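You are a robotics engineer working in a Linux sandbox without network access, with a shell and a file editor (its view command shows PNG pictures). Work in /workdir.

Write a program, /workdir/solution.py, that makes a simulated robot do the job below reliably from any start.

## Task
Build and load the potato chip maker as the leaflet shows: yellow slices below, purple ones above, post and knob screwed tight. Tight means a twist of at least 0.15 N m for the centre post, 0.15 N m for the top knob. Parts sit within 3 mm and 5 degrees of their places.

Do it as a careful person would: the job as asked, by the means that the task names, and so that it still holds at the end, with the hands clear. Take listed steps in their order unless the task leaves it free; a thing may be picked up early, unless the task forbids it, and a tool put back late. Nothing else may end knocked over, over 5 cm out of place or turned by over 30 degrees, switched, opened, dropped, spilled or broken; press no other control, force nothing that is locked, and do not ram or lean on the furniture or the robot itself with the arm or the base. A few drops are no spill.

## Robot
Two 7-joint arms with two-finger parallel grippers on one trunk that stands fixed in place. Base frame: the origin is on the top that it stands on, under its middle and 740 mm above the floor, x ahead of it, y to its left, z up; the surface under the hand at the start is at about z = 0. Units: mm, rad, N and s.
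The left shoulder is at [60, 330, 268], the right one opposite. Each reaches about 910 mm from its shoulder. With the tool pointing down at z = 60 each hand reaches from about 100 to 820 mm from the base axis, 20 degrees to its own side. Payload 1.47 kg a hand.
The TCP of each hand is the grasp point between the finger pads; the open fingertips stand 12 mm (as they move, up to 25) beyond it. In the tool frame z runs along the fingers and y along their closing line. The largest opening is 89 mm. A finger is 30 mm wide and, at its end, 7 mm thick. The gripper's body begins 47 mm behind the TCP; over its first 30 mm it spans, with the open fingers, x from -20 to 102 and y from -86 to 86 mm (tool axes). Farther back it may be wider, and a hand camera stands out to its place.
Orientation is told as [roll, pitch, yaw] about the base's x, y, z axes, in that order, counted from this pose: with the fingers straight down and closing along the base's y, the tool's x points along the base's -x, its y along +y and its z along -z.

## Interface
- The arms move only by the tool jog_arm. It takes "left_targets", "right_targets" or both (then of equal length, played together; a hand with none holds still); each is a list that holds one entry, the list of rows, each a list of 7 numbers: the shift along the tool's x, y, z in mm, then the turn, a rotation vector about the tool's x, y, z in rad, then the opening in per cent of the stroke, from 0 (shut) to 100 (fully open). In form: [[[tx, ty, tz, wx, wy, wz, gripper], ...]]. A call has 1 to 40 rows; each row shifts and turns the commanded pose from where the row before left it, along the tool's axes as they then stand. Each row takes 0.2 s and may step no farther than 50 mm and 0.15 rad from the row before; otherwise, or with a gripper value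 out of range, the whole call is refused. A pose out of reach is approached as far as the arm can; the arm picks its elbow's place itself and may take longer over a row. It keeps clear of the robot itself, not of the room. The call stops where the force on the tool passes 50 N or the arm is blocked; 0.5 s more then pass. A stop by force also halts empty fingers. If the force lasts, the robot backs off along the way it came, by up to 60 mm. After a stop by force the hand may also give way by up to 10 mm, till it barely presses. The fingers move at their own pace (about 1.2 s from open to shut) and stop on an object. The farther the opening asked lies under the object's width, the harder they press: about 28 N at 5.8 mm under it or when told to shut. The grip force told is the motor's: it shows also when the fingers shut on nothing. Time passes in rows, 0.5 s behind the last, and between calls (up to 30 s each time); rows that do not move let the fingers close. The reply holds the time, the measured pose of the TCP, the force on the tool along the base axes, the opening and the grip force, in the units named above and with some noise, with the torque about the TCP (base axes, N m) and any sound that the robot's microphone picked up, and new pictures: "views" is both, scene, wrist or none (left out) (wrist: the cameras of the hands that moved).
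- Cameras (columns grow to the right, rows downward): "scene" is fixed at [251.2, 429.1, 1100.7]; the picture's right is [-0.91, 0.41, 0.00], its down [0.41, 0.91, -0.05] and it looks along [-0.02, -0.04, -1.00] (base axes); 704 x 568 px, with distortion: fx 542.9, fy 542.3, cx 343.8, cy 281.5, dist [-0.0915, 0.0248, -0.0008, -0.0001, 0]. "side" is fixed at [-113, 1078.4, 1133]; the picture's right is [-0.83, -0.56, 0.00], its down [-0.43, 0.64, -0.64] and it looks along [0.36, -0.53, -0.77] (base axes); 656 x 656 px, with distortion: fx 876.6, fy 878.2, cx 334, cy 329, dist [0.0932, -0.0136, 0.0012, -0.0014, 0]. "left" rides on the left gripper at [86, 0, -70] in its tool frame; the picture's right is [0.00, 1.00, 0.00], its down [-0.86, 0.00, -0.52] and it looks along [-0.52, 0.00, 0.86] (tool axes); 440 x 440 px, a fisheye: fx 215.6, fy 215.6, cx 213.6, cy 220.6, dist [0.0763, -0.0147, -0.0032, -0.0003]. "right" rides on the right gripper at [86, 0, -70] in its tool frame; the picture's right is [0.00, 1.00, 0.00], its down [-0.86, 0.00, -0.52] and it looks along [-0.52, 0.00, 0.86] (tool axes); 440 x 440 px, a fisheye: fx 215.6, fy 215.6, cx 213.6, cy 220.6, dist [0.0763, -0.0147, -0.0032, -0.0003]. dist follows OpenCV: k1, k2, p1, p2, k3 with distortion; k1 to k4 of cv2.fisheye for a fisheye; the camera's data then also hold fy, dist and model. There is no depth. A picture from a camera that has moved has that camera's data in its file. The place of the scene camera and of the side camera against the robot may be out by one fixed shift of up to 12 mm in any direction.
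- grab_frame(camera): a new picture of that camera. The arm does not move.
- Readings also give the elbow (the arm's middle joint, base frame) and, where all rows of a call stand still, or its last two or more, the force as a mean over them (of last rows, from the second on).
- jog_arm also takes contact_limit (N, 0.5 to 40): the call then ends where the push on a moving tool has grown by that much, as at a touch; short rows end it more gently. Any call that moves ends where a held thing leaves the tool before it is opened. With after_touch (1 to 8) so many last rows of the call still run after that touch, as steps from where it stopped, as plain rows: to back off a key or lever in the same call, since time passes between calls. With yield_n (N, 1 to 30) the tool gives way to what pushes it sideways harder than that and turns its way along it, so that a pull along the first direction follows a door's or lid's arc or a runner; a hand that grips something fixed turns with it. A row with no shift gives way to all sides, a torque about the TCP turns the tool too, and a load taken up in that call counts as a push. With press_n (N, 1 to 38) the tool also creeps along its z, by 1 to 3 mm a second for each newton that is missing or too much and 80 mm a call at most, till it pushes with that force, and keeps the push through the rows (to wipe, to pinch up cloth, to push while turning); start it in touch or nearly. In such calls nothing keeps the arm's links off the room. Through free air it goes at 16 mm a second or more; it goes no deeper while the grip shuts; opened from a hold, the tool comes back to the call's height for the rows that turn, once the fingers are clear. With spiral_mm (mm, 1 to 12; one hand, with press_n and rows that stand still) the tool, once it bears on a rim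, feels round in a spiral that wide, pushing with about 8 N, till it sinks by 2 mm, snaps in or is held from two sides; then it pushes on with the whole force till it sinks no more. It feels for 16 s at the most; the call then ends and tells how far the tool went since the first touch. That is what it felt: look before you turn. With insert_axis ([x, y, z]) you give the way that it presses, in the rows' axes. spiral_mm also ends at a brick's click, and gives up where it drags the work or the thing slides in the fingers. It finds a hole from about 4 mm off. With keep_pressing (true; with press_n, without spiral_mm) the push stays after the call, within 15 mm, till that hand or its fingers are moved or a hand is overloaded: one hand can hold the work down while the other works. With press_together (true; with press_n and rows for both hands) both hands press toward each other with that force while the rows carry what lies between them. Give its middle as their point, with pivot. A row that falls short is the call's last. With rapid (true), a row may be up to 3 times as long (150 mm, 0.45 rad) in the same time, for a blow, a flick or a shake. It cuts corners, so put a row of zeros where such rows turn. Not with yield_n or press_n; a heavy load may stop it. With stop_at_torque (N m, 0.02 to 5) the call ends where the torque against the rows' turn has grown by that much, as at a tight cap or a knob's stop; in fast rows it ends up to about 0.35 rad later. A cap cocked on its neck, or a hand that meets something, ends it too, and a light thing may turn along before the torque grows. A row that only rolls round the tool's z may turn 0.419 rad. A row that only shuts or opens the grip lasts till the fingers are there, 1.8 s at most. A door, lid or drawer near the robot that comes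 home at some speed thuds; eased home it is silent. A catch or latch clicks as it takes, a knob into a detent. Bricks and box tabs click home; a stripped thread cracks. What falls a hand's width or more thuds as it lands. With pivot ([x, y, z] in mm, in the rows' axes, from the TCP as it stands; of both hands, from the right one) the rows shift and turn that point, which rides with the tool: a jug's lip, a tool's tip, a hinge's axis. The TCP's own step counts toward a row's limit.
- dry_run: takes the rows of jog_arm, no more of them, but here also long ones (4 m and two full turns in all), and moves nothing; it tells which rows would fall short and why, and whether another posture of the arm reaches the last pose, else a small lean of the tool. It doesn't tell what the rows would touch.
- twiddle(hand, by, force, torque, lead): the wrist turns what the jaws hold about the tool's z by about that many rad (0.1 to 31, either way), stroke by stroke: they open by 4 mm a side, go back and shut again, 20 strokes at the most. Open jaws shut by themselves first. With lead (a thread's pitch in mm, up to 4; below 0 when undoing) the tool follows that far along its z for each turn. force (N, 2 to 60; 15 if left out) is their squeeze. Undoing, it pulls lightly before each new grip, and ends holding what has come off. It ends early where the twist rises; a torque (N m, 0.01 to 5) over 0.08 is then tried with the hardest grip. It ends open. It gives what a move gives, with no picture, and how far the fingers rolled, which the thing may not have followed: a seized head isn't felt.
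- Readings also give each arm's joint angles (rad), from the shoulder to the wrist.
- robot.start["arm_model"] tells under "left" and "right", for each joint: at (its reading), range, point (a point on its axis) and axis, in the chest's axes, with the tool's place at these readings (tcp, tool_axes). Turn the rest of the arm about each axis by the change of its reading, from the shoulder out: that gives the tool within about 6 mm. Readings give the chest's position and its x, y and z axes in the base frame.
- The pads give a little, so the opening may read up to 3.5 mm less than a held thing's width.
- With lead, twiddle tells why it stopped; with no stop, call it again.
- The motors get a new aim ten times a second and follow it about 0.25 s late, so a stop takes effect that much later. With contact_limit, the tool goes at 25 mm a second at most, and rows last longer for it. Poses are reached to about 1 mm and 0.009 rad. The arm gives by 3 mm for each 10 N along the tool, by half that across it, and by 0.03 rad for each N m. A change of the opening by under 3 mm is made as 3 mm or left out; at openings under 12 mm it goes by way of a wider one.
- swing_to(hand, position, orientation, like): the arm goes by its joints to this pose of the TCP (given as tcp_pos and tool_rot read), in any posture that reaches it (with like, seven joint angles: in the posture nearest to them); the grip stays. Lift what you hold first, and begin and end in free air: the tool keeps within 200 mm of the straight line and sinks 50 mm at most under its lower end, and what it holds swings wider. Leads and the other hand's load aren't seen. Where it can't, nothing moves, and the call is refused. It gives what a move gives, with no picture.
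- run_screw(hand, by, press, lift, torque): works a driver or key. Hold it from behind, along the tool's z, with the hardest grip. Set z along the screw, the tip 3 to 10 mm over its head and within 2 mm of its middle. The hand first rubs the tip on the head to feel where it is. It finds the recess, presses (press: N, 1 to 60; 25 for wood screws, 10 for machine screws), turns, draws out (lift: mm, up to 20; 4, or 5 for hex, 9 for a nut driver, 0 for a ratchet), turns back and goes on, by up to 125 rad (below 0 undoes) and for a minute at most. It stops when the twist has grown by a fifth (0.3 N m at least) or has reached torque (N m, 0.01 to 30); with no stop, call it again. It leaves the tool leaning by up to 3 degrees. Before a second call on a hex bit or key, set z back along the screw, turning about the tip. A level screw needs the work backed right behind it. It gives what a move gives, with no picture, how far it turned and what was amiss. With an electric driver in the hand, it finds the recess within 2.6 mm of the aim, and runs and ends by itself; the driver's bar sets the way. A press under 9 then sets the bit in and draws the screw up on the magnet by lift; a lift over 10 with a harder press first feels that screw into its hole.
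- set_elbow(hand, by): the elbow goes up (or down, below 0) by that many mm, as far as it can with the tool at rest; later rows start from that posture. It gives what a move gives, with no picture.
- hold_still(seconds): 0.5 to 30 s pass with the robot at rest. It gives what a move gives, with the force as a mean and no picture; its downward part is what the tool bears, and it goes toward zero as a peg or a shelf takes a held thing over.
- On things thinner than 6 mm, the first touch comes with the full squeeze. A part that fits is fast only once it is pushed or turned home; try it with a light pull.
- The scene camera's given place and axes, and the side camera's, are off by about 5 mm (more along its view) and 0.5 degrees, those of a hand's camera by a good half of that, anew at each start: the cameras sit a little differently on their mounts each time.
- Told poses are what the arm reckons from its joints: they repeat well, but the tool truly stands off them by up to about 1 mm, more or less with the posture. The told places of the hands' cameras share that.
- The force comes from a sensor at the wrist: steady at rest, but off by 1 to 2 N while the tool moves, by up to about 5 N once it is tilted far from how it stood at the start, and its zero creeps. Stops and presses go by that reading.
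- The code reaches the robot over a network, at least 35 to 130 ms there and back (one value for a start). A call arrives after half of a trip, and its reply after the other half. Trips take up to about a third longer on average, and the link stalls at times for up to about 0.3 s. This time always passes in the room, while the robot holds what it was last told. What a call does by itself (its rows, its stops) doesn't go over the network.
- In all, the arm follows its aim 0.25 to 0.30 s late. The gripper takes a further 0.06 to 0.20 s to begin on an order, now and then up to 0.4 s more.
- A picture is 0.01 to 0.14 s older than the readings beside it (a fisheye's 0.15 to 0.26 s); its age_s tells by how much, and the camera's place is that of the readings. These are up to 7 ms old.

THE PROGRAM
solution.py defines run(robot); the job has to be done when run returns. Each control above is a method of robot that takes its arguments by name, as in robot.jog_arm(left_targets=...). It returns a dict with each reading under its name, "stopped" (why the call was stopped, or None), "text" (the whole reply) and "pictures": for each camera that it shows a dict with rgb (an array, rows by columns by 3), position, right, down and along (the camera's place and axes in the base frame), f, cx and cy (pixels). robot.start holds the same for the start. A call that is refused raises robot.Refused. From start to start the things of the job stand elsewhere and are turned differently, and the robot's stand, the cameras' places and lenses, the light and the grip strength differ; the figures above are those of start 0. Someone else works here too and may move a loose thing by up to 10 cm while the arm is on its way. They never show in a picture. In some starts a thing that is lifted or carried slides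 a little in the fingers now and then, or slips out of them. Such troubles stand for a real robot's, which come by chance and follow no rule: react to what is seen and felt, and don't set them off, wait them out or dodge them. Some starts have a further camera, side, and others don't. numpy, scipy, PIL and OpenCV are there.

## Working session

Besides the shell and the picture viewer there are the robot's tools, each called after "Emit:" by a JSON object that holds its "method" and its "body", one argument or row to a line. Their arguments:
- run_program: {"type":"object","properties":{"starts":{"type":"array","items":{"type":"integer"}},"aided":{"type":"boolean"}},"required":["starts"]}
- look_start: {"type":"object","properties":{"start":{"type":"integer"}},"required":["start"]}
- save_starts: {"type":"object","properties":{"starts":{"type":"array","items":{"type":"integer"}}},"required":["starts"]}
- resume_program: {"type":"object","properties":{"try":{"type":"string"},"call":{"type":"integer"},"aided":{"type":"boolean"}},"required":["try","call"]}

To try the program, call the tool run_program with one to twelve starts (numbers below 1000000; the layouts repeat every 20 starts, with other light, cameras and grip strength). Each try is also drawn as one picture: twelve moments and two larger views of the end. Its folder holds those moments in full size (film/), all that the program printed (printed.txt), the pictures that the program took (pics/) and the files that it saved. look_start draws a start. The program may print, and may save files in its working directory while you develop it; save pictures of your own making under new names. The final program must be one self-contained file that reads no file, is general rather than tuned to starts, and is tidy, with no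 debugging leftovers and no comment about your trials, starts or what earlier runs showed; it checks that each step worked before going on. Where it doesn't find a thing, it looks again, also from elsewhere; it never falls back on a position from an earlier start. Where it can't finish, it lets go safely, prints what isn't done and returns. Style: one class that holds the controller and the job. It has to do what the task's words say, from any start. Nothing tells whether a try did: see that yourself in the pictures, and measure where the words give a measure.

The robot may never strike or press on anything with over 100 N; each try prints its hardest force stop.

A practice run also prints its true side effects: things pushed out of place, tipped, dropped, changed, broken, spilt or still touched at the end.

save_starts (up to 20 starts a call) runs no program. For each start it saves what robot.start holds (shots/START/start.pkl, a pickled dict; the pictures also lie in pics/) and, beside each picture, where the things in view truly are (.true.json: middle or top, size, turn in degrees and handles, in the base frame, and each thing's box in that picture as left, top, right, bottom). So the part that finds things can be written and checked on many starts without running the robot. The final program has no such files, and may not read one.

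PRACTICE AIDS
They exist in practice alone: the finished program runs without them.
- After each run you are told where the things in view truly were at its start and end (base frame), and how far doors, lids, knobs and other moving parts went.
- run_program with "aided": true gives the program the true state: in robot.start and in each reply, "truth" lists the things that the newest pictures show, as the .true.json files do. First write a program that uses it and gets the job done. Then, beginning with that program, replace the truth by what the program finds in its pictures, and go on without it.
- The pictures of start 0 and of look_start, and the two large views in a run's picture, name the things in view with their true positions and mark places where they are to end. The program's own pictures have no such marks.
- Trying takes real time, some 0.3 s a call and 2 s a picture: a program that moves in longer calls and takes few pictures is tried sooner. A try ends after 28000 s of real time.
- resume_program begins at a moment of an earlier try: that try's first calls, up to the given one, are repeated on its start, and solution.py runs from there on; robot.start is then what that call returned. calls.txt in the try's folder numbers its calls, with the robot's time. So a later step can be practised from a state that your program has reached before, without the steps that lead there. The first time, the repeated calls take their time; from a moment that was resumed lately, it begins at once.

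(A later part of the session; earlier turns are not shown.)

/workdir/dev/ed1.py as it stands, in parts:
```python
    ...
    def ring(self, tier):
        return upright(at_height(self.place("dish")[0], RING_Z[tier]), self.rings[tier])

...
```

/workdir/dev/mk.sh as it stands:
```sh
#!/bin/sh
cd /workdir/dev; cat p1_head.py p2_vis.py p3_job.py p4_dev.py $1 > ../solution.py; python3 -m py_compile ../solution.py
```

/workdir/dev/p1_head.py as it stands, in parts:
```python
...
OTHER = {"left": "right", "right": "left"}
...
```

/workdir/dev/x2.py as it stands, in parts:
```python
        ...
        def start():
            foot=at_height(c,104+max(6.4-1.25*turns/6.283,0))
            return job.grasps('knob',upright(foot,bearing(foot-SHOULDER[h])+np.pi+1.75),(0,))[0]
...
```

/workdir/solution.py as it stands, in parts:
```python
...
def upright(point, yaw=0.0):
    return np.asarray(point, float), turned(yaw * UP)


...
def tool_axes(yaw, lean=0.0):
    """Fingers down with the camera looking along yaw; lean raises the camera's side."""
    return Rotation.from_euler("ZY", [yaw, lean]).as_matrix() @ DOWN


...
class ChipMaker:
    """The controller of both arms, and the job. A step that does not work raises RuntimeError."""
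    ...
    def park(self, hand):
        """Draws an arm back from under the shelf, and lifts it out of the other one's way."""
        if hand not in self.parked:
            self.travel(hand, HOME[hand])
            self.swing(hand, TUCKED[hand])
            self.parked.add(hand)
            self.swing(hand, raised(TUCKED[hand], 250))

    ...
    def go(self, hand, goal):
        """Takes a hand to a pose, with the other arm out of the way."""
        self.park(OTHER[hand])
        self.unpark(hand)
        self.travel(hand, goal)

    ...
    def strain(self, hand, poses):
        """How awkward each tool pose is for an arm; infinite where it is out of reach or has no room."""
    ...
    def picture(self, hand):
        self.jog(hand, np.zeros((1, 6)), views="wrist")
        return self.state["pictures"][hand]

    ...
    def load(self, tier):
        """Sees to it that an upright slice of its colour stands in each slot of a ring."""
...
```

```bash
cd /workdir && grep -n "RING_SLOTS\|def ring_outline\|def fit_ring\|def held_middle\|def slotted_outline" solution.py | head -20; sed -n '/^def ring_outline/,/^def /p' solution.py; sed -n '/^def held_middle/,/^def slice_lean/p' solution.py; sed -n '/^def fit_ring/,/^def /p' solution.py
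```

```text
314:RING_SLOTS = [upright(SLOT_AT * heading(k * SIXTH) + (PLATE_H + SLICE_R) * UP, k * SIXTH) for k in range(6)]
352:    for k, slot in enumerate(RING_SLOTS):
359:def ring_outline(eye, filled=(), colour=None, hub=True):
395:def slotted_outline(colour):
556:def fit_ring(view, pose, spread, hub=True, **slices):
653:def held_middle(view, tool, middle, colour):
1057:        return compose(self.on_axis(RING_Z[tier], self.rings[tier]), RING_SLOTS[k])
def ring_outline(eye, filled=(), colour=None, hub=True):
    rim = circle([0, 0, PLATE_H], RING_R, 150)
    curves = [part_of(rim, facing(rim, eye) < 0.15),
              part_of((rim[0] - PLATE_H * UP, rim[1]), facing(rim, eye) >= 0.15)]
    return curves + [(*circle([0, 0, HUB_H], HUB_R, 40), None)] * hub + spokes_outline(eye, filled, colour)


def rack_outline(eye, stock=()):
def held_middle(view, tool, middle, colour):
    """Where the middle of a slice is that shows edge-on between the fingers, and may have slid down."""
    sights = middle - np.arange(-1.5, 12, 0.25)[:, None] * UP - view.pose[0]
    half = np.arcsin(SLICE_R / np.linalg.norm(sights, axis=1))
    score = 0
    for side, tint in ((1, colour), (-1, "dark")):
        rays = [Rotation.from_rotvec(np.outer(side * (half + out), tool[1][:, 1])).apply(sights)
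                for out in (-0.006, 0.006)]
        inside, outside = sample(view.tints[tint], project(view, view.pose[0] + np.array(rays)))
        score = score + inside - outside
    return view.pose[0] + sights[np.argmax(score)]


def slices_in(view, rack):
    """The colours of the slices that seem to stand in the rack, by their slots' numbers."""
    ground = project(view, apply(rack, line([0, -110, RACK_H], [0, 110, RACK_H], 23)[0]))[None]
    spots = np.array([[[x, y, z] for x in (-10, -5, 0, 5, 10) for z in (-2, 3, 8)] for y in (-2, -1, 0, 1, 2)])
    stock = {}
    for k, slot in enumerate(RACK_SLOTS):
        pixels = project(view, apply(compose(rack, slot), spots))
        more = {tint: np.median(sample(view.tints[tint], pixels), 1).max() - np.median(sample(view.tints[tint], ground))
                for tint in COLOURS}
        if max(more.values()) > 0.03 and sample(view.free, pixels).mean() > 0.5:
            stock[k] = max(more, key=more.get)
    return stock


def slice_lean(view, slot, colour):
def fit_ring(view, pose, spread, hub=True, **slices):
    """Fits a ring that is about at a pose, however it has turned on its axis."""
    whole, spokes = partial(ring_outline, hub=hub, **slices), partial(spokes_outline, **slices)
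    pose = fit([view], whole, pose, spread, (8, 5, 3, 2)).pose
    turns = [fit([view], spokes, spun(pose, turn), [0, 0, 0, 0, 0, 0.05], (3, 2))
             for turn in wrap(np.arange(15) * SIXTH / 15, SIXTH)]
    if best(turns).match > turns[0].match + 0.12:
        pose = best(turns).pose
    return fit([view], whole, pose, spread, (3, 2, 2))


def find_standing(view, kind, near, half):
```

```bash
cd /workdir; head -5 runs/095_start919/calls.txt; for n in 283 287 292 303 344 352 456 459 461 580; do python3 -c "
import json;d=json.load(open('runs/095_start919/pics/${n}_left.json'));print($n,{k:d[k] for k in d if k in('time','time_s','position','age_s')})"; done
cp dev/final_v6.py solution.py && cat >> solution.py <<'EOF'


def run(robot):
    job = ChipMaker(robot)
    job.parked = {"left", "right"}
    job.known["dish"] = upright([323.0, 249.0, 0])
    for point, yaw in (((300.0, 420.0, 200.0), np.pi / 2), ((300.0, 420.0, 200.0), -np.pi / 2)):
        pose = (np.array(point), tool_axes(yaw))
        if np.isfinite(job.strain("left", [pose])[0]):
            job.go("left", pose)
            job.picture("left")
            print([(t["name"][:6], t["centre"], t["yaw"], t["tilt"]) for t in job.state["truth"]])
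    job.park("left")
EOF
```

```text
1 0.8 s jog_arm
2 1.7 s jog_arm
3 7.0 s swing_to
4 8.7 s swing_to
5 10.6 s swing_to
283 {'position': [353.0, 329.4, 233.0], 'age_s': 0.16}
287 {'position': [333.6, 248.7, 215.9], 'age_s': 0.178}
292 {'position': [268.1, -283.6, 157.8], 'age_s': 0.17}
303 {'position': [408.6, 233.2, 242.4], 'age_s': 0.164}
344 {'position': [398.2, 205.9, 239.1], 'age_s': 0.18}
352 {'position': [406.4, 223.8, 261.6], 'age_s': 0.187}
456 {'position': [353.2, 329.2, 249.7], 'age_s': 0.167}
459 {'position': [332.1, 243.0, 291.5], 'age_s': 0.169}
461 {'position': [428.9, 651.1, 270.2], 'age_s': 0.17}
580 {'position': [331.8, 244.0, 291.2], 'age_s': 0.181}
```

Emit:
{"method": "resume_program", "body": {
  "try": "095_start919",
  "call": 530,
  "aided": true
}}

```text
start 919: the program ran to its end; ended at 843 s after 9 calls; force stops 0; side effects: none; picture: runs/096_start919/film.png
truly, at the start (base frame, mm): drip dish middle [324.0, 249.0, 21.0], turned 168.0 degrees; slotted ring middle [233.0, -208.0, 13.0], turned -94.0 degrees; yellow potato slice middle [232.0, 548.0, 28.0], turned -84.0 degrees; yellow potato slice middle [275.0, 553.0, 28.0], turned -84.0 degrees; yellow potato slice middle [319.0, 557.0, 28.0], turned -84.0 degrees; yellow potato slice middle [363.0, 562.0, 28.0], turned -84.0 degrees; yellow potato slice middle [407.0, 566.0, 28.0], turned -84.0 degrees; yellow potato slice middle [450.0, 571.0, 28.0], turned -84.0 degrees; slotted ring middle [390.0, -129.0, 13.0], turned -94.0 degrees; purple potato slice middle [223.0, 628.0, 28.0], turned -84.0 degrees; purple potato slice middle [267.0, 632.0, 28.0], turned -84.0 degrees; purple potato slice middle [311.0, 637.0, 28.0], turned -84.0 degrees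; purple potato slice middle [355.0, 641.0, 28.0], turned -84.0 degrees; purple potato slice middle [399.0, 646.0, 28.0], turned -84.0 degrees; purple potato slice middle [442.0, 650.0, 28.0], turned -84.0 degrees; centre post middle [395.0, -260.0, 49.0], turned 86.0 degrees
truly, at the end (base frame, mm): drip dish middle [323.0, 249.0, 21.0], turned 168.0 degrees; slotted ring middle [322.0, 249.0, 95.0], turned -42.0 degrees; yellow potato slice middle [359.0, 213.0, 35.0], turned 135.0 degrees; yellow potato slice middle [373.0, 262.0, 35.0], turned -165.0 degrees; yellow potato slice middle [311.0, 199.0, 35.0], turned 75.0 degrees; yellow potato slice middle [333.0, 299.0, 35.0], turned -106.0 degrees; yellow potato slice middle [277.0, 236.0, 35.0], turned -165.0 degrees; yellow potato slice middle [287.0, 281.0, 35.0], turned 137.0 degrees; slotted ring middle [323.0, 249.0, 19.0], turned -45.0 degrees; purple potato slice middle [361.0, 214.0, 111.0], turned 138.0 degrees; purple potato slice middle [371.0, 264.0, 111.0], turned -162.0 degrees; purple potato slice middle [312.0, 200.0, 111.0], turned 78.0 degrees; purple potato slice middle [334.0, 299.0, 111.0], turned -102.0 degrees; purple potato slice middle [276.0, 234.0, 111.0], turned -162.0 degrees; purple potato slice middle [286.0, 282.0, 111.0], turned 138.0 degrees; centre post middle [323.0, 249.0, 72.0], turned 107.0 degrees
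[('drip d', [323.0, 249.0, 21.0], 168.0, 0), ('slotte', [322.0, 249.0, 95.0], -42.0, 0), ('yellow', [359.0, 213.0, 35.0], 135.0, 8), ('yellow', [373.0, 262.0, 35.0], -165.0, 8), ('yellow', [311.0, 199.0, 35.0], 75.0, 8), ('yellow', [333.0, 299.0, 35.0], -106.0, 12), ('yellow', [277.0, 236.0, 35.0], -165.0, 8), ('yellow', [287.0, 281.0, 35.0], 137.0, 12), ('slotte', [323.0, 249.0, 19.0], -45.0, 0), ('purple', [361.0, 214.0, 111.0], 138.0, 8), ('purple', [371.0, 264.0, 111.0], -162.0, 8), ('purple', [312.0, 200.0, 111.0], 78.0, 8), ('purple', [334.0, 299.0, 111.0], -102.0, 8), ('purple', [276.0, 234.0, 111.0], -162.0, 8), ('purple', [286.0, 282.0, 111.0], 138.0, 8), ('centre', [323.0, 249.0, 72.0], 107.0, 0)]
[('drip d', [323.0, 249.0, 21.0], 168.0, 0), ('slotte', [322.0, 249.0, 95.0], -42.0, 0), ('yellow', [359.0, 213.0, 35.0], 135.0, 8), ('yellow', [373.0, 262.0, 35.0], -165.0, 8), ('yellow', [311.0, 199.0, 35.0], 75.0, 8), ('yellow', [333.0, 299.0, 35.0], -106.0, 12), ('yellow', [277.0, 236.0, 35.0], -165.0, 8), ('yellow', [287.0, 281.0, 35.0], 137.0, 12), ('slotte', [323.0, 249.0, 19.0], -45.0, 0), ('purple', [361.0, 214.0, 111.0], 138.0, 8), ('purple', [371.0, 264.0, 111.0], -162.0, 8), ('purple', [312.0, 200.0, 111.0], 78.0, 8), ('purple', [334.0, 299.0, 111.0], -102.0, 8), ('purple', [276.0, 234.0, 111.0], -162.0, 8), ('purple', [286.0, 282.0, 111.0], 138.0, 8), ('centre', [323.0, 249.0, 72.0], 107.0, 0)]
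```

```bash
cd /workdir && cp dev/final_v6.py solution.py && echo restored
```

```text
restored
```

```bash
cd /workdir && cat > dev/m900.py <<'EOF'
import numpy as np
D={
900:((323,310,-35),[(364,281),(368,332),(327,361),(318,259),(283,338),(279,289)],(323,310,-34),[(367,282),(368,332),(321,259),(326,361),(280,288),(283,337)]),
901:((348,354,-25),[(394,333),(390,383),(353,304),(343,404),(308,325),(304,375)],(348,353,-23),[(394,333),(389,384),(354,303),(342,404),(309,325),(303,374)]),
902:((326,-32,37),[(333,-82),(374,-52),(285,-63),(365,-2),(279,-13),(320,18)],(325,-32,-20),[(334,-82),(372,-48),(285,-65),(363,-1),(277,-14),(317,19)]),
903:((285,330,-27),[(331,307),(328,357),(288,279),(282,380),(242,302),(239,353)],(284,332,-27),[(330,309),(326,360),(287,281),(281,383),(244,305),(241,353)]),
904:((342,2,-19),[(352,-46),(389,-14),(305,-32),(380,35),(297,18),(333,50)],(342,1,-19),[(353,-47),(390,-15),(305,-33),(380,34),(296,17),(333,48)]),
905:((281,145,-63),[(303,101),(333,142),(254,103),(310,187),(231,147),(260,189)],(282,146,-61),[(308,101),(333,145),(256,102),(308,190),(233,147),(258,188)]),
906:((289,-121,29),[(289,-170),(331,-146),(245,-146),(332,-98),(246,-96),(290,-72)],(289,-122,-30),[(289,-170),(330,-146),(244,-148),(331,-98),(244,-96),(289,-70)]),
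907:((339,-74,-23),[(344,-126),(383,-93),(298,-105),(378,-45),(292,-54),(333,-25)],(338,-75,38),[(345,-126),(385,-93),(297,-106),(376,-45),(290,-56),(330,-24)]),
908:((329,1,-20),[(337,-47),(375,-15),(292,-30),(367,33),(282,18),(321,50)],(330,0,-21),[(375,-18),(337,-50),(370,32),(322,48),(285,18),(290,-31)]),
909:((358,194,-54),[(388,153),(407,200),(337,147),(379,240),(310,189),(330,234)],(358,194,-52),[(390,153),(409,201),(339,146),(377,242),(310,188),(328,233)]),
}
for s,(lo,ye,up,pu) in D.items():
    out=[]
    for ring,sl in((lo,ye),(up,pu)):
        a=np.radians(ring[2]+60*np.arange(6)); u=np.c_[np.cos(a),np.sin(a)]; slots=np.array(ring[:2])+50*u
        d=np.array(sl)[:,None,:2]-slots; k=np.linalg.norm(d,axis=2).argmin(1); o=d[np.arange(6),k]
        out+=[' '.join(f"{u[k[i],0]*o[i,1]-u[k[i],1]*o[i,0]:+.1f}/{u[k[i]]@o[i]:+.1f}" for i in range(6))]
    print(s,'  |  '.join(out))
EOF
python3 dev/m900.py
python3 - <<'EOF'
import glob
L=[l.split() for l in open('/workdir/runs/095_start919/calls.txt')]
pics={int(f.split('/')[-1][:3]) for f in glob.glob('/workdir/runs/095_start919/pics/*_left.png')}
n=0;prev=0
for l in L:
    n+=1+(l[3]=='swing_to')
    if 195<int(l[0])<425: print(f"{l[0]}:{float(l[1])-prev:.1f}{'S' if l[3]=='swing_to' else ''}{'*PIC%d'%n if n in pics else ''}",end=' ')
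    prev=float(l[1])
EOF
```

```text
900 -0.2/+0.2 +0.9/+0.1 +0.5/+1.2 -0.5/+1.2 +0.0/-1.2 +0.4/-1.2  |  +1.4/+2.1 +0.0/+0.1 +1.6/+1.0 +0.6/+1.1 +0.9/-1.7 -0.0/-1.7
901 +0.4/+0.6 -0.3/+1.0 +0.6/+0.2 +0.6/+0.2 +0.8/-0.6 -0.4/-1.2  |  -0.4/+0.2 +0.1/+1.4 -0.1/+0.4 -0.3/+1.4 -1.1/-2.0 -1.7/-0.4
902 +0.9/+0.5 +0.3/+2.0 +0.1/+1.4 +0.5/-0.8 +0.9/+0.7 -0.1/+0.4  |  +0.2/+0.8 +1.0/-0.4 -0.4/+1.9 -0.7/-1.0 -0.5/+1.3 -1.0/+1.6
903 +0.4/+1.4 -0.8/+0.8 +0.3/+1.1 +0.4/+0.1 +0.1/+1.3 +0.4/+1.4  |  +0.4/+1.4 +0.6/+0.5 +0.3/+1.1 +0.3/+1.1 +0.9/-1.7 +0.8/-2.2
904 +0.7/-1.0 +0.2/-0.4 +1.4/+0.2 -0.0/+0.3 -0.5/-2.2 -0.3/-1.2  |  +1.6/-0.8 +0.5/+0.6 +1.4/+0.2 -0.0/+0.3 -0.2/-1.3 -0.1/-2.1
905 -0.4/-0.8 -0.3/+2.1 +0.2/-0.1 -1.4/+1.0 +0.6/+0.0 -1.3/-1.3  |  +0.9/+2.0 -0.1/+1.0 +0.4/+1.1 +0.4/+1.1 -0.1/-1.0 +0.6/-1.6
906 +0.9/-1.0 +0.2/-1.1 +0.5/+0.6 -0.7/-1.2 +0.7/-0.3 -0.1/-1.0  |  -0.0/-2.0 -0.3/-2.5 +0.0/+2.0 -0.2/-1.6 -0.0/+2.0 +0.0/+2.0
907 -1.4/+2.2 -0.3/-2.1 +0.1/+1.4 -0.3/-1.4 -0.0/+1.1 -0.0/-0.6  |  -0.2/+1.5 +0.9/+0.3 -0.8/+1.4 +0.2/-1.6 +0.4/+1.6 +0.8/+1.6
908 -0.5/-1.3 +0.7/-1.3 -0.0/-1.7 +0.1/-0.3 +0.1/-0.0 -0.6/-0.4  |  -0.7/-1.5 -0.9/+0.5 -0.3/+1.2 +0.4/-1.3 -0.7/-1.5 -1.1/+0.6
909 +0.2/+0.8 +0.8/-0.6 -0.1/+1.5 -0.5/+0.6 -0.0/-1.7 -0.9/-1.2  |  -0.0/+2.0 -0.2/+1.5 +0.4/+1.6 +0.4/+1.6 -0.7/-1.6 -0.4/-0.8
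196:1.6 197:4.6 198:1.3 199:2.3*PIC226 200:0.9 201:1.4*PIC228 202:4.6 203:1.4 204:2.5 205:0.8 206:0.8 207:1.6 208:4.7 209:1.4 210:2.4 211:0.8 212:0.8 213:0.8 214:1.6 215:4.6 216:1.6 217:2.4 218:0.8 219:0.8 220:1.6 221:4.7 222:1.2 223:2.5 224:0.8 225:1.6 226:8.9 227:1.6 228:2.4 229:0.8 230:1.6 231:6.2 232:1.4 233:2.4 234:1.0 235:0.8 236:0.8 237:0.8 238:1.6 239:1.4 240:0.8 241:0.8 242:1.7 243:1.8 244:0.8 245:1.4 246:1.8S 247:1.0 248:0.8 249:1.9 250:2.3S 251:1.5 252:0.8 253:1.1 254:0.8*PIC283 255:0.8 256:0.8 257:2.2 258:1.6*PIC287 259:1.2 260:1.4 261:2.1S 262:0.8*PIC292 263:0.8 264:0.9 265:3.8 266:1.4 267:1.0 268:0.8 269:0.8 270:0.9 271:0.9 272:0.7 273:0.9*PIC303 274:3.6 275:1.1 276:1.2 277:1.4 278:1.4 279:1.3S*PIC310 280:0.8 281:4.1S 282:1.6 283:0.8 284:1.0 285:2.5S 286:1.2 287:0.9 288:0.8*PIC321 289:2.2 290:1.6 291:1.2*PIC324 292:1.3 293:1.8S 294:0.8 295:0.9*PIC329 296:0.9 297:3.8 298:1.3 299:1.0 300:0.8 301:0.8 302:1.1 303:2.9*PIC337 304:1.2 305:1.4 306:1.5 307:1.2S 308:0.8 309:0.8*PIC344 310:3.0 311:0.8 312:0.8 313:2.8 314:0.8 315:0.9 316:1.6 317:4.6*PIC352 318:1.6 319:2.5 320:0.8*PIC355 321:1.1 322:0.8*PIC357 323:0.8 324:1.4 325:4.6 326:1.8 327:2.4 328:0.8 329:1.4 330:4.6 331:1.2 332:2.5 333:0.9 334:1.6 335:4.6 336:1.4 337:2.4 338:0.8 339:0.8 340:0.8 341:0.8 342:1.6 343:4.7 344:1.8 345:2.4 346:0.8 347:0.8 348:0.8 349:0.8 350:1.4 351:4.6 352:1.4 353:2.4 354:0.8 355:0.8 356:0.8 357:0.9 358:1.6 359:4.6 360:1.8 361:2.5 362:0.8 363:0.8 364:0.8 365:0.8 366:1.4 367:4.7 368:1.4 369:2.4 370:0.8 371:1.5 372:4.6 373:1.4 374:2.4 375:0.8 376:0.8 377:1.4 378:4.6 379:1.2 380:2.5 381:0.8 382:1.6 383:4.7 384:1.4 385:2.4 386:0.8 387:0.8 388:1.6 389:8.6 390:1.8 391:2.5 392:0.8 393:0.8 394:0.8 395:0.8 396:1.4 397:6.1 398:1.4 399:2.4 400:0.8 401:1.1 402:1.6 403:1.4 404:0.8 405:1.8 406:1.4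 407:0.8 408:1.5 409:2.5S 410:0.8 411:2.2S 412:0.8 413:2.5S 414:1.2 415:0.8 416:1.2 417:1.0 418:0.8*PIC456 419:0.8 420:2.2 421:1.6*PIC459 422:1.3 423:1.3*PIC461 424:2.6S 
```

```bash
cd /workdir && python3 - <<'EOF'
import cv2,numpy as np
ims=[]
for n in (182,283,287,321,344,456):
    im=cv2.imread(f'runs/095_start919/pics/{n:03d}_left.png')
    im=cv2.resize(im[0:260,85:345],None,fx=2,fy=2,interpolation=cv2.INTER_CUBIC); cv2.putText(im,str(n),(4,18),0,.6,(0,255,255),2); ims.append(im)
cv2.imwrite('v/p919.png',np.vstack([np.hstack(ims[:3]),np.hstack(ims[3:])]))
EOF
```

```text
(no output)
```

View /workdir/v/p919.png

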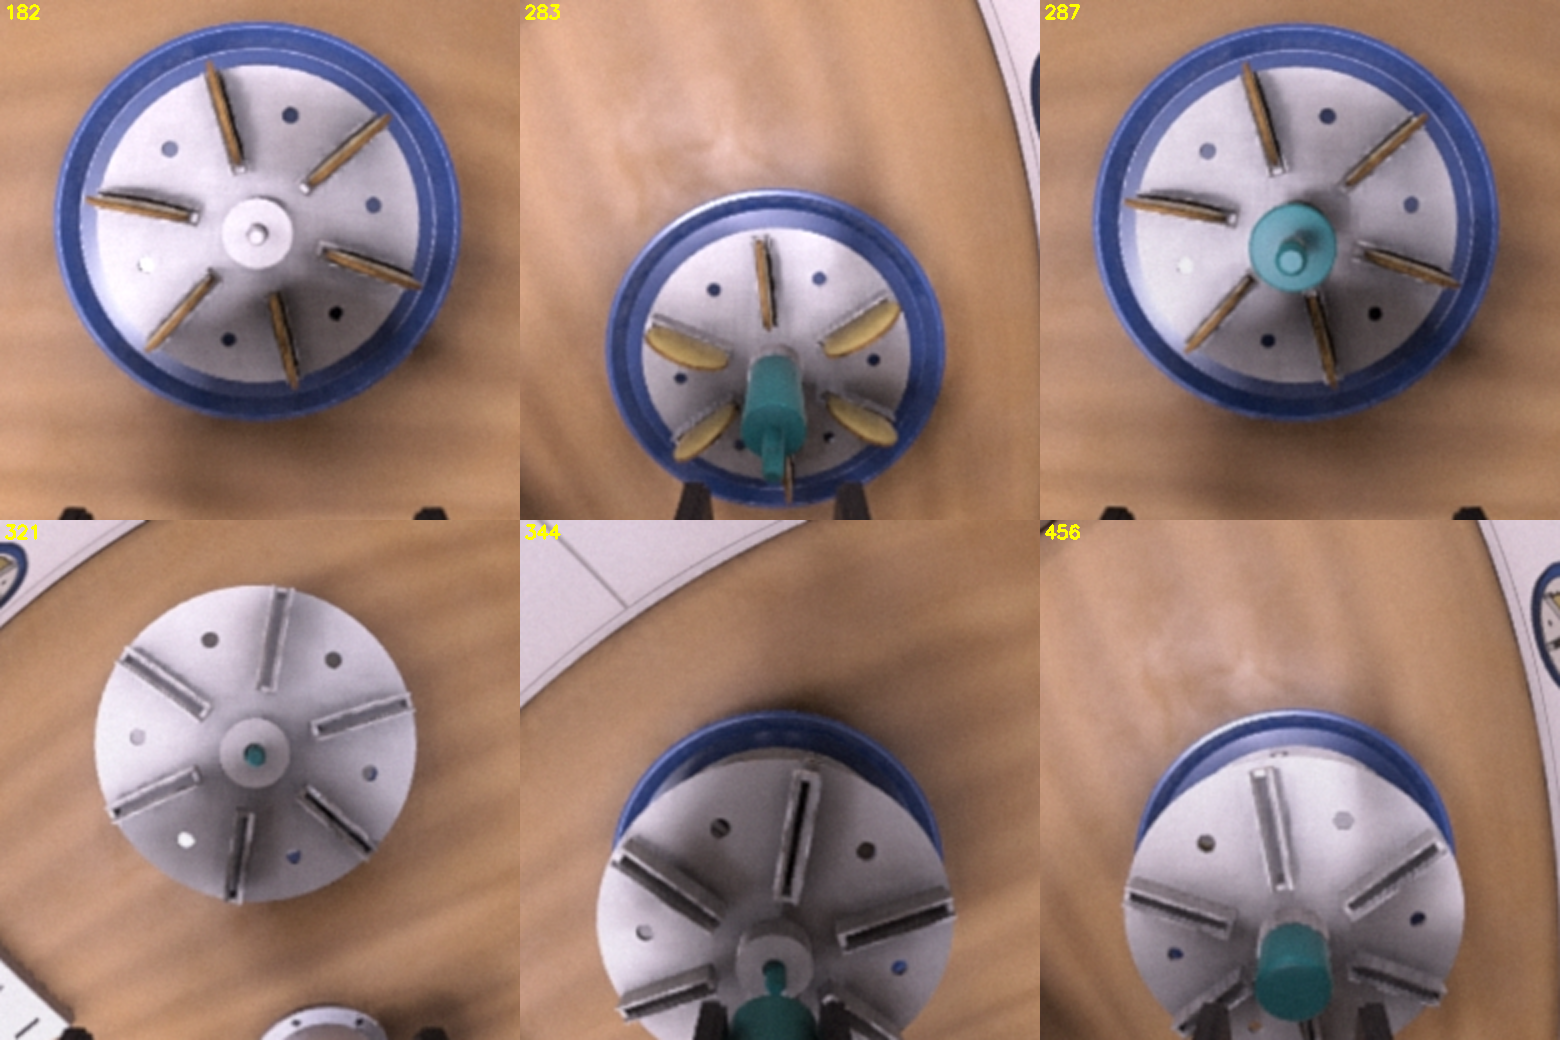

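```bash
cd /workdir && cat > solution.py <<'EOF'
def run(robot):
    seen = {}
    for camera in ("scene", "side", "right", "left"):
        for t in robot.grab_frame(camera=camera)["truth"]:
            seen[t["name"][:6], tuple(t["centre"])] = t["yaw"], t["tilt"]
    print([(k, v) for k, v in seen.items() if k[0] in ("yellow", "drip d")])
EOF
```

```text
(no output)
```

Emit:
{"method": "resume_program", "body": {
  "try": "095_start919",
  "call": 322,
  "aided": true
}}

```text
start 919: the program ran to its end; ended at 492 s after 4 calls; force stops 0; side effects: none; picture: runs/097_start919/film.png
truly, at the start (base frame, mm): drip dish middle [324.0, 249.0, 21.0], turned 168.0 degrees; slotted ring middle [233.0, -208.0, 13.0], turned -94.0 degrees; yellow potato slice middle [232.0, 548.0, 28.0], turned -84.0 degrees; yellow potato slice middle [275.0, 553.0, 28.0], turned -84.0 degrees; yellow potato slice middle [319.0, 557.0, 28.0], turned -84.0 degrees; yellow potato slice middle [363.0, 562.0, 28.0], turned -84.0 degrees; yellow potato slice middle [407.0, 566.0, 28.0], turned -84.0 degrees; yellow potato slice middle [450.0, 571.0, 28.0], turned -84.0 degrees; slotted ring middle [390.0, -129.0, 13.0], turned -94.0 degrees; purple potato slice middle [223.0, 628.0, 28.0], turned -84.0 degrees; purple potato slice middle [267.0, 632.0, 28.0], turned -84.0 degrees; purple potato slice middle [311.0, 637.0, 28.0], turned -84.0 degrees; purple potato slice middle [355.0, 641.0, 28.0], turned -84.0 degrees; purple potato slice middle [399.0, 646.0, 28.0], turned -84.0 degrees; purple potato slice middle [442.0, 650.0, 28.0], turned -84.0 degrees; centre post middle [395.0, -260.0, 49.0], turned 86.0 degrees
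truly, at the end (base frame, mm): drip dish middle [323.0, 250.0, 21.0], turned 168.0 degrees; slotted ring middle [323.0, 250.0, 95.0], turned -39.0 degrees; yellow potato slice middle [359.0, 213.0, 35.0], turned 135.0 degrees; yellow potato slice middle [311.0, 199.0, 35.0], turned 75.0 degrees; yellow potato slice middle [336.0, 298.0, 35.0], turned -105.0 degrees; yellow potato slice middle [277.0, 237.0, 35.0], turned -165.0 degrees; yellow potato slice middle [289.0, 284.0, 35.0], turned 135.0 degrees; slotted ring middle [323.0, 249.0, 19.0], turned -45.0 degrees; purple potato slice middle [223.0, 628.0, 28.0], turned -84.0 degrees; purple potato slice middle [267.0, 632.0, 28.0], turned -84.0 degrees; purple potato slice middle [311.0, 637.0, 28.0], turned -84.0 degrees; purple potato slice middle [355.0, 641.0, 28.0], turned -84.0 degrees; purple potato slice middle [398.0, 646.0, 28.0], turned -84.0 degrees; purple potato slice middle [442.0, 650.0, 28.0], turned -84.0 degrees; top knob middle [323.0, 250.0, 124.0], turned -96.0 degrees; chip maker leaflet middle [586.0, 234.0, 133.0], turned -91.0 degrees
[(('drip d', (323.0, 250.0, 21.0)), (168.0, 0)), (('yellow', (359.0, 213.0, 35.0)), (135.0, 8)), (('yellow', (373.0, 262.0, 35.0)), (-165.0, 8)), (('yellow', (311.0, 199.0, 35.0)), (75.0, 8)), (('yellow', (336.0, 298.0, 35.0)), (-105.0, 8)), (('yellow', (277.0, 237.0, 35.0)), (-165.0, 7)), (('yellow', (289.0, 284.0, 35.0)), (135.0, 8))]
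```

Emit:
{"method": "resume_program", "body": {
  "try": "095_start919",
  "call": 388,
  "aided": true
}}

```text
start 919: the program ran to its end; ended at 614 s after 4 calls; force stops 0; side effects: ch knob is still touched; picture: runs/098_start919/film.png
truly, at the start (base frame, mm): drip dish middle [324.0, 249.0, 21.0], turned 168.0 degrees; slotted ring middle [233.0, -208.0, 13.0], turned -94.0 degrees; yellow potato slice middle [232.0, 548.0, 28.0], turned -84.0 degrees; yellow potato slice middle [275.0, 553.0, 28.0], turned -84.0 degrees; yellow potato slice middle [319.0, 557.0, 28.0], turned -84.0 degrees; yellow potato slice middle [363.0, 562.0, 28.0], turned -84.0 degrees; yellow potato slice middle [407.0, 566.0, 28.0], turned -84.0 degrees; yellow potato slice middle [450.0, 571.0, 28.0], turned -84.0 degrees; slotted ring middle [390.0, -129.0, 13.0], turned -94.0 degrees; purple potato slice middle [223.0, 628.0, 28.0], turned -84.0 degrees; purple potato slice middle [267.0, 632.0, 28.0], turned -84.0 degrees; purple potato slice middle [311.0, 637.0, 28.0], turned -84.0 degrees; purple potato slice middle [355.0, 641.0, 28.0], turned -84.0 degrees; purple potato slice middle [399.0, 646.0, 28.0], turned -84.0 degrees; purple potato slice middle [442.0, 650.0, 28.0], turned -84.0 degrees; centre post middle [395.0, -260.0, 49.0], turned 86.0 degrees
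truly, at the end (base frame, mm): drip dish middle [322.0, 249.0, 21.0], turned 169.0 degrees; slotted ring middle [322.0, 249.0, 95.0], turned -39.0 degrees; yellow potato slice middle [359.0, 213.0, 35.0], turned 135.0 degrees; yellow potato slice middle [310.0, 199.0, 35.0], turned 75.0 degrees; yellow potato slice middle [333.0, 299.0, 35.0], turned -105.0 degrees; yellow potato slice middle [276.0, 236.0, 35.0], turned -164.0 degrees; yellow potato slice middle [286.0, 281.0, 35.0], turned 137.0 degrees; slotted ring middle [323.0, 249.0, 19.0], turned -44.0 degrees; purple potato slice middle [223.0, 628.0, 28.0], turned -84.0 degrees; purple potato slice middle [267.0, 632.0, 28.0], turned -84.0 degrees; purple potato slice middle [311.0, 637.0, 28.0], turned -84.0 degrees; purple potato slice middle [355.0, 641.0, 28.0], turned -84.0 degrees; purple potato slice middle [398.0, 646.0, 28.0], turned -84.0 degrees; purple potato slice middle [442.0, 650.0, 28.0], turned -84.0 degrees; top knob middle [322.0, 249.0, 119.0], turned -100.0 degrees; chip maker leaflet middle [586.0, 234.0, 133.0], turned -91.0 degrees
[(('drip d', (322.0, 249.0, 21.0)), (169.0, 0)), (('yellow', (359.0, 213.0, 35.0)), (135.0, 8)), (('yellow', (310.0, 199.0, 35.0)), (75.0, 8)), (('yellow', (333.0, 299.0, 35.0)), (-105.0, 10)), (('yellow', (276.0, 236.0, 35.0)), (-164.0, 8)), (('yellow', (286.0, 281.0, 35.0)), (137.0, 12))]
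```

Emit:
{"method": "resume_program", "body": {
  "try": "095_start919",
  "call": 418,
  "aided": true
}}

```text
start 919: the program ran to its end; ended at 667 s after 4 calls; force stops 0; side effects: none; picture: runs/099_start919/film.png
truly, at the start (base frame, mm): drip dish middle [324.0, 249.0, 21.0], turned 168.0 degrees; slotted ring middle [233.0, -208.0, 13.0], turned -94.0 degrees; yellow potato slice middle [232.0, 548.0, 28.0], turned -84.0 degrees; yellow potato slice middle [275.0, 553.0, 28.0], turned -84.0 degrees; yellow potato slice middle [319.0, 557.0, 28.0], turned -84.0 degrees; yellow potato slice middle [363.0, 562.0, 28.0], turned -84.0 degrees; yellow potato slice middle [407.0, 566.0, 28.0], turned -84.0 degrees; yellow potato slice middle [450.0, 571.0, 28.0], turned -84.0 degrees; slotted ring middle [390.0, -129.0, 13.0], turned -94.0 degrees; purple potato slice middle [223.0, 628.0, 28.0], turned -84.0 degrees; purple potato slice middle [267.0, 632.0, 28.0], turned -84.0 degrees; purple potato slice middle [311.0, 637.0, 28.0], turned -84.0 degrees; purple potato slice middle [355.0, 641.0, 28.0], turned -84.0 degrees; purple potato slice middle [399.0, 646.0, 28.0], turned -84.0 degrees; purple potato slice middle [442.0, 650.0, 28.0], turned -84.0 degrees; centre post middle [395.0, -260.0, 49.0], turned 86.0 degrees
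truly, at the end (base frame, mm): drip dish middle [323.0, 249.0, 21.0], turned 168.0 degrees; slotted ring middle [322.0, 249.0, 95.0], turned -42.0 degrees; yellow potato slice middle [359.0, 213.0, 35.0], turned 135.0 degrees; yellow potato slice middle [311.0, 199.0, 35.0], turned 75.0 degrees; yellow potato slice middle [333.0, 299.0, 35.0], turned -106.0 degrees; yellow potato slice middle [277.0, 236.0, 35.0], turned -165.0 degrees; yellow potato slice middle [287.0, 281.0, 35.0], turned 137.0 degrees; slotted ring middle [323.0, 249.0, 19.0], turned -45.0 degrees; purple potato slice middle [223.0, 628.0, 28.0], turned -84.0 degrees; purple potato slice middle [267.0, 632.0, 28.0], turned -84.0 degrees; purple potato slice middle [311.0, 637.0, 28.0], turned -84.0 degrees; purple potato slice middle [355.0, 641.0, 28.0], turned -84.0 degrees; purple potato slice middle [398.0, 646.0, 28.0], turned -84.0 degrees; purple potato slice middle [442.0, 650.0, 28.0], turned -84.0 degrees; top knob middle [323.0, 249.0, 118.0], turned 77.0 degrees; slice rack middle [337.0, 597.0, 9.0], turned -84.0 degrees
[(('drip d', (323.0, 249.0, 21.0)), (168.0, 0)), (('yellow', (359.0, 213.0, 35.0)), (135.0, 8)), (('yellow', (311.0, 199.0, 35.0)), (75.0, 8)), (('yellow', (333.0, 299.0, 35.0)), (-106.0, 12)), (('yellow', (277.0, 236.0, 35.0)), (-165.0, 8)), (('yellow', (287.0, 281.0, 35.0)), (137.0, 12))]
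```

```bash
cd /workdir && cp solution.py dev/_tilt.py && cp dev/final_v6.py solution.py
```

```text
(no output)
```

```bash
cd /workdir && cp dev/_tilt.py solution.py
```

```text
(no output)
```

Emit:
{"method": "resume_program", "body": {
  "try": "095_start919",
  "call": 349,
  "aided": true
}}

```text
start 919: the program ran to its end; ended at 542 s after 4 calls; force stops 0; side effects: none; picture: runs/100_start919/film.png
truly, at the start (base frame, mm): drip dish middle [324.0, 249.0, 21.0], turned 168.0 degrees; slotted ring middle [233.0, -208.0, 13.0], turned -94.0 degrees; yellow potato slice middle [232.0, 548.0, 28.0], turned -84.0 degrees; yellow potato slice middle [275.0, 553.0, 28.0], turned -84.0 degrees; yellow potato slice middle [319.0, 557.0, 28.0], turned -84.0 degrees; yellow potato slice middle [363.0, 562.0, 28.0], turned -84.0 degrees; yellow potato slice middle [407.0, 566.0, 28.0], turned -84.0 degrees; yellow potato slice middle [450.0, 571.0, 28.0], turned -84.0 degrees; slotted ring middle [390.0, -129.0, 13.0], turned -94.0 degrees; purple potato slice middle [223.0, 628.0, 28.0], turned -84.0 degrees; purple potato slice middle [267.0, 632.0, 28.0], turned -84.0 degrees; purple potato slice middle [311.0, 637.0, 28.0], turned -84.0 degrees; purple potato slice middle [355.0, 641.0, 28.0], turned -84.0 degrees; purple potato slice middle [399.0, 646.0, 28.0], turned -84.0 degrees; purple potato slice middle [442.0, 650.0, 28.0], turned -84.0 degrees; centre post middle [395.0, -260.0, 49.0], turned 86.0 degrees
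truly, at the end (base frame, mm): drip dish middle [322.0, 249.0, 21.0], turned 169.0 degrees; slotted ring middle [323.0, 249.0, 95.0], turned -38.0 degrees; yellow potato slice middle [359.0, 213.0, 35.0], turned 136.0 degrees; yellow potato slice middle [310.0, 199.0, 35.0], turned 76.0 degrees; yellow potato slice middle [336.0, 298.0, 35.0], turned -104.0 degrees; yellow potato slice middle [276.0, 236.0, 35.0], turned -164.0 degrees; yellow potato slice middle [286.0, 281.0, 35.0], turned 137.0 degrees; slotted ring middle [323.0, 249.0, 19.0], turned -44.0 degrees; purple potato slice middle [223.0, 628.0, 28.0], turned -84.0 degrees; purple potato slice middle [267.0, 632.0, 28.0], turned -84.0 degrees; purple potato slice middle [311.0, 637.0, 28.0], turned -84.0 degrees; purple potato slice middle [355.0, 641.0, 28.0], turned -84.0 degrees; purple potato slice middle [398.0, 646.0, 28.0], turned -84.0 degrees; purple potato slice middle [442.0, 650.0, 28.0], turned -84.0 degrees; top knob middle [322.0, 249.0, 122.0], turned -98.0 degrees; chip maker leaflet middle [586.0, 234.0, 133.0], turned -91.0 degrees
[(('drip d', (322.0, 249.0, 21.0)), (169.0, 0)), (('yellow', (359.0, 213.0, 35.0)), (136.0, 8)), (('yellow', (310.0, 199.0, 35.0)), (76.0, 8)), (('yellow', (336.0, 298.0, 35.0)), (-104.0, 8)), (('yellow', (276.0, 236.0, 35.0)), (-164.0, 8)), (('yellow', (286.0, 281.0, 35.0)), (137.0, 12))]
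```

```bash
cd /workdir && cp dev/final_v6.py solution.py
```

```text
(no output)
```

```bash
cd /workdir && cat > dev/h_tip.py <<'EOF'


def dev_hook(job):
    spy = job.robot
    def watch(s, name, k, d):
        if name != 'jog_arm' or 'knob' not in job.gaps or job.filled[1] or job.held: return
        hand = 'left' if 'left_targets' in k else 'right'
        if d[hand + '_tcp_pos'][2] > 165: return
        rows = np.array(k[hand + '_targets'][0])
        seen = {}
        for camera in ('side' if 'side' in s.start['pictures'] else 'scene', OTHER[hand]):
            for t in s.r.grab_frame(camera=camera)['truth']: seen[t['name'][:6], tuple(t['centre'])] = t['yaw'], t['tilt']
        print(f'[{s.n} {s.t}] n={len(rows)} roll={rows[:, 5].sum():.2f} open={rows[-1, 6] * .888:.0f} w={d[hand + "_width"]} tcp={d[hand + "_tcp_pos"]} F={d[hand + "_contact_force"]} M={d[hand + "_moment"]}',
              [v[1] for kk, v in seen.items() if kk[0] == 'yellow'], [(kk[1], v) for kk, v in seen.items() if kk[0] in ('drip d', 'top kn')], file=s.f)
    spy.watch = watch
    plan = job.plan
    job.plan = lambda: plan()[:-1]
EOF
sh dev/mk.sh h_tip.py; cat dev/_rigid.py; cat dev/_res.py
```

```text
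def dev_hook(job):
    def watch(s,name,k,d):
        pass
    old=job.set_fingers
    def set_fingers(hand,opening):
        old(hand,opening)
        if 36<opening<38 and job.gaps and list(job.gaps.values())[-1]<0.7:
            job.jog(hand,np.zeros((1,6)),views='both')
            job.log('TRUE',' '.join('%s %d'%(t['name'][-4:]+('U' if t['centre'][2]>80 else ''),t.get('yaw')) for t in job.state.get('truth') or [] if t['name'][-4:] in ('dish','post','knob','ring') and t['centre'][2]>15))
    job.set_fingers=set_fingers
    plan=[p for p in job.plan() if p[1].__name__!='load']; job.plan=lambda:plan
    plan.insert(4,("see",job.survey_ring,0)); plan.append(("see",job.survey_ring,1))

def dev_hook(job):
    import base64
    job.__dict__.update(pickle.loads(base64.b64decode("gASVawQAAAAAAAB9lCiMB29wZW5pbmeUfZQojARsZWZ0lEdAVjMzMzMzM4wFcmlnaHSUR0BCzMzMzMzNdYwFbW91bnSUfZQoaAOMFm51bXB5Ll9jb3JlLm11bHRpYXJyYXmUjAxfcmVjb25zdHJ1Y3SUk5SMBW51bXB5lIwHbmRhcnJheZSTlEsAhZRDAWKUh5RSlChLAUsDhZRoCowFZHR5cGWUk5SMAmY4lImIh5RSlChLA4wBPJROTk5K/////0r/////SwB0lGKJQxghs8j5SbRVQAB2xuT8cva/9FAfy4Z0UcCUdJRiaAloDEsAhZRoDoeUUpQoSwFLA0sDhpRoFolDSK5x3IsjDVu/XJNp7vJk67/Ddn1FDorgv/3+vD/v/+8/MB9CHpD9ar8khILZKIliPxU3u2Rt0W2/PPlrx/2J4L8HWtz/72TrP5R0lGKGlGgEaAloDEsAhZRoDoeUUpQoSwFLA4WUaBaJQxggrnqxINtVQIBhD8bHkOE/LIZtJGlmUcCUdJRiaAloDEsAhZRoDoeUUpQoSwFLA0sDhpRoFolDSBvSrA5g4l2/sLR2IUtl679lGtDzeongv+mxXP/5/+8/oaf5duRYY7+ckVvmbRk5P+hrmUJcXlm/f/+qYnaJ4L8PRqMGT2XrP5R0lGKGlHWMBmJhcnJlZJR9lChoA12UaARdlHWMBnBhcmtlZJSPlChoA5CMBGhlbGSUTowFa25vd26UfZSMBGRpc2iUaAloDEsAhZRoDoeUUpQoSwFLA4WUaBaJQxgyNFStfYFxQG5QAABBamJAc0MWGGQEoD+UdJRiaAloDEsAhZRoDoeUUpQoSwFLA0sDhpRoFolDSAAAAAAAAPA/AAAAAAAAAAAAAAAAAAAAAAAAAAAAAAAAAAAAAAAA8D8AAAAAAAAAAAAAAAAAAAAAAAAAAAAAAAAAAAAAAADwP5R0lGKGlHOMBGxvc3SUfZSMCWNsZWFyaW5nc5RdlChoCWgMSwCFlGgOh5RSlChLAUsDhZRoFolDGMcfLNkPU3hAn8LWcHv1X8BgDe2p8k0RQJR0lGJoCWgMSwCFlGgOh5RSlChLAUsDhZRoFolDGKyzV7aaynhA8qxjuWcfcMA714+5P1kQQJR0lGJoCWgMSwCFlGgOh5RSlChLAUsDhZRoFolDGDSc0gL3Om1AmCsw67QLasBjS0cXm+oRQJR0lGJoCWgMSwCFlGgOh5RSlChLAUsDhZRoFolDGD8yhkRqV2xAbWI7UllvU8APVC2dWVQOQJR0lGJljAVzcGVudJRdlIwFc3RvY2uUfZSMBXJpbmdzlF2UKEc/7d/3LyMcBkc/6dusBA2MMGWMBmZpbGxlZJRdlCiPlI+UZYwEZ2Fwc5R9lCiMBHBvc3SUaAeMBnNjYWxhcpSTlGgWQwggKJx0hwnnP5SGlFKUjARrbm9ilEcAAAAAAAAAAHWMCGZhaWx1cmVzlIwLY29sbGVjdGlvbnOUjAdDb3VudGVylJOUfZSFlFKUdS4=")))
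    plan=job.plan(); i=[" ".join([p[1].__name__,*map(str,p[2:])]) for p in plan].index("line_up")
    job.plan=lambda: plan[i:i+1]
    if 'dev_more' in globals(): dev_more(job)
def dev_more(job):
    def watch(s,name,k,d):
        h='left' if 'left_targets' in k else 'right'
        if name=='jog_arm': print('    ',s.n,d[h+'_tcp_pos'],d[h+'_tool_rot'],d[h+'_width'],d[h+'_contact_force'],d[h+'_moment'],file=s.f)
    job.robot.watch=watch
    def stop(): 
        job.look('right'); job.failures[0]=99
    job.back_off=stop; job.park=lambda h:None
```

Emit:
{"method": "run_program", "body": {
  "starts": [919],
  "aided": true
}}

```text
start 919: the program ran to its end; ended at 680 s after 612 calls; force stops 0; side effects: none; picture: runs/101_start919/film.png
truly, at the start (base frame, mm): drip dish middle [324.0, 249.0, 21.0], turned 168.0 degrees; slotted ring middle [233.0, -208.0, 13.0], turned -94.0 degrees; yellow potato slice middle [232.0, 548.0, 28.0], turned -84.0 degrees; yellow potato slice middle [275.0, 553.0, 28.0], turned -84.0 degrees; yellow potato slice middle [319.0, 557.0, 28.0], turned -84.0 degrees; yellow potato slice middle [363.0, 562.0, 28.0], turned -84.0 degrees; yellow potato slice middle [407.0, 566.0, 28.0], turned -84.0 degrees; yellow potato slice middle [450.0, 571.0, 28.0], turned -84.0 degrees; slotted ring middle [390.0, -129.0, 13.0], turned -94.0 degrees; purple potato slice middle [223.0, 628.0, 28.0], turned -84.0 degrees; purple potato slice middle [267.0, 632.0, 28.0], turned -84.0 degrees; purple potato slice middle [311.0, 637.0, 28.0], turned -84.0 degrees; purple potato slice middle [355.0, 641.0, 28.0], turned -84.0 degrees; purple potato slice middle [399.0, 646.0, 28.0], turned -84.0 degrees; purple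 potato slice middle [442.0, 650.0, 28.0], turned -84.0 degrees; centre post middle [395.0, -260.0, 49.0], turned 86.0 degrees
truly, at the end (base frame, mm): drip dish middle [324.0, 249.0, 21.0], turned 168.0 degrees; slotted ring middle [324.0, 249.0, 95.0], turned -46.0 degrees; yellow potato slice middle [358.0, 211.0, 35.0], turned 133.0 degrees; yellow potato slice middle [340.0, 297.0, 35.0], turned -107.0 degrees; yellow potato slice middle [309.0, 200.0, 35.0], turned 73.0 degrees; yellow potato slice middle [277.0, 238.0, 35.0], turned -167.0 degrees; yellow potato slice middle [292.0, 284.0, 35.0], turned 133.0 degrees; slotted ring middle [324.0, 248.0, 19.0], turned -47.0 degrees; purple potato slice middle [223.0, 628.0, 28.0], turned -84.0 degrees; purple potato slice middle [267.0, 632.0, 28.0], turned -84.0 degrees; purple potato slice middle [311.0, 637.0, 28.0], turned -84.0 degrees; purple potato slice middle [355.0, 641.0, 28.0], turned -84.0 degrees; purple potato slice middle [399.0, 646.0, 28.0], turned -84.0 degrees; purple potato slice middle [442.0, 650.0, 28.0], turned -84.0 degrees; top knob middle [324.0, 249.0, 118.0], turned 73.0 degrees
The post is tight at 0.34 N m.
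The knob is tight at 0.31 N m.
Not done: lining up the rings' slots, for the knob has taken the upper ring along.
```

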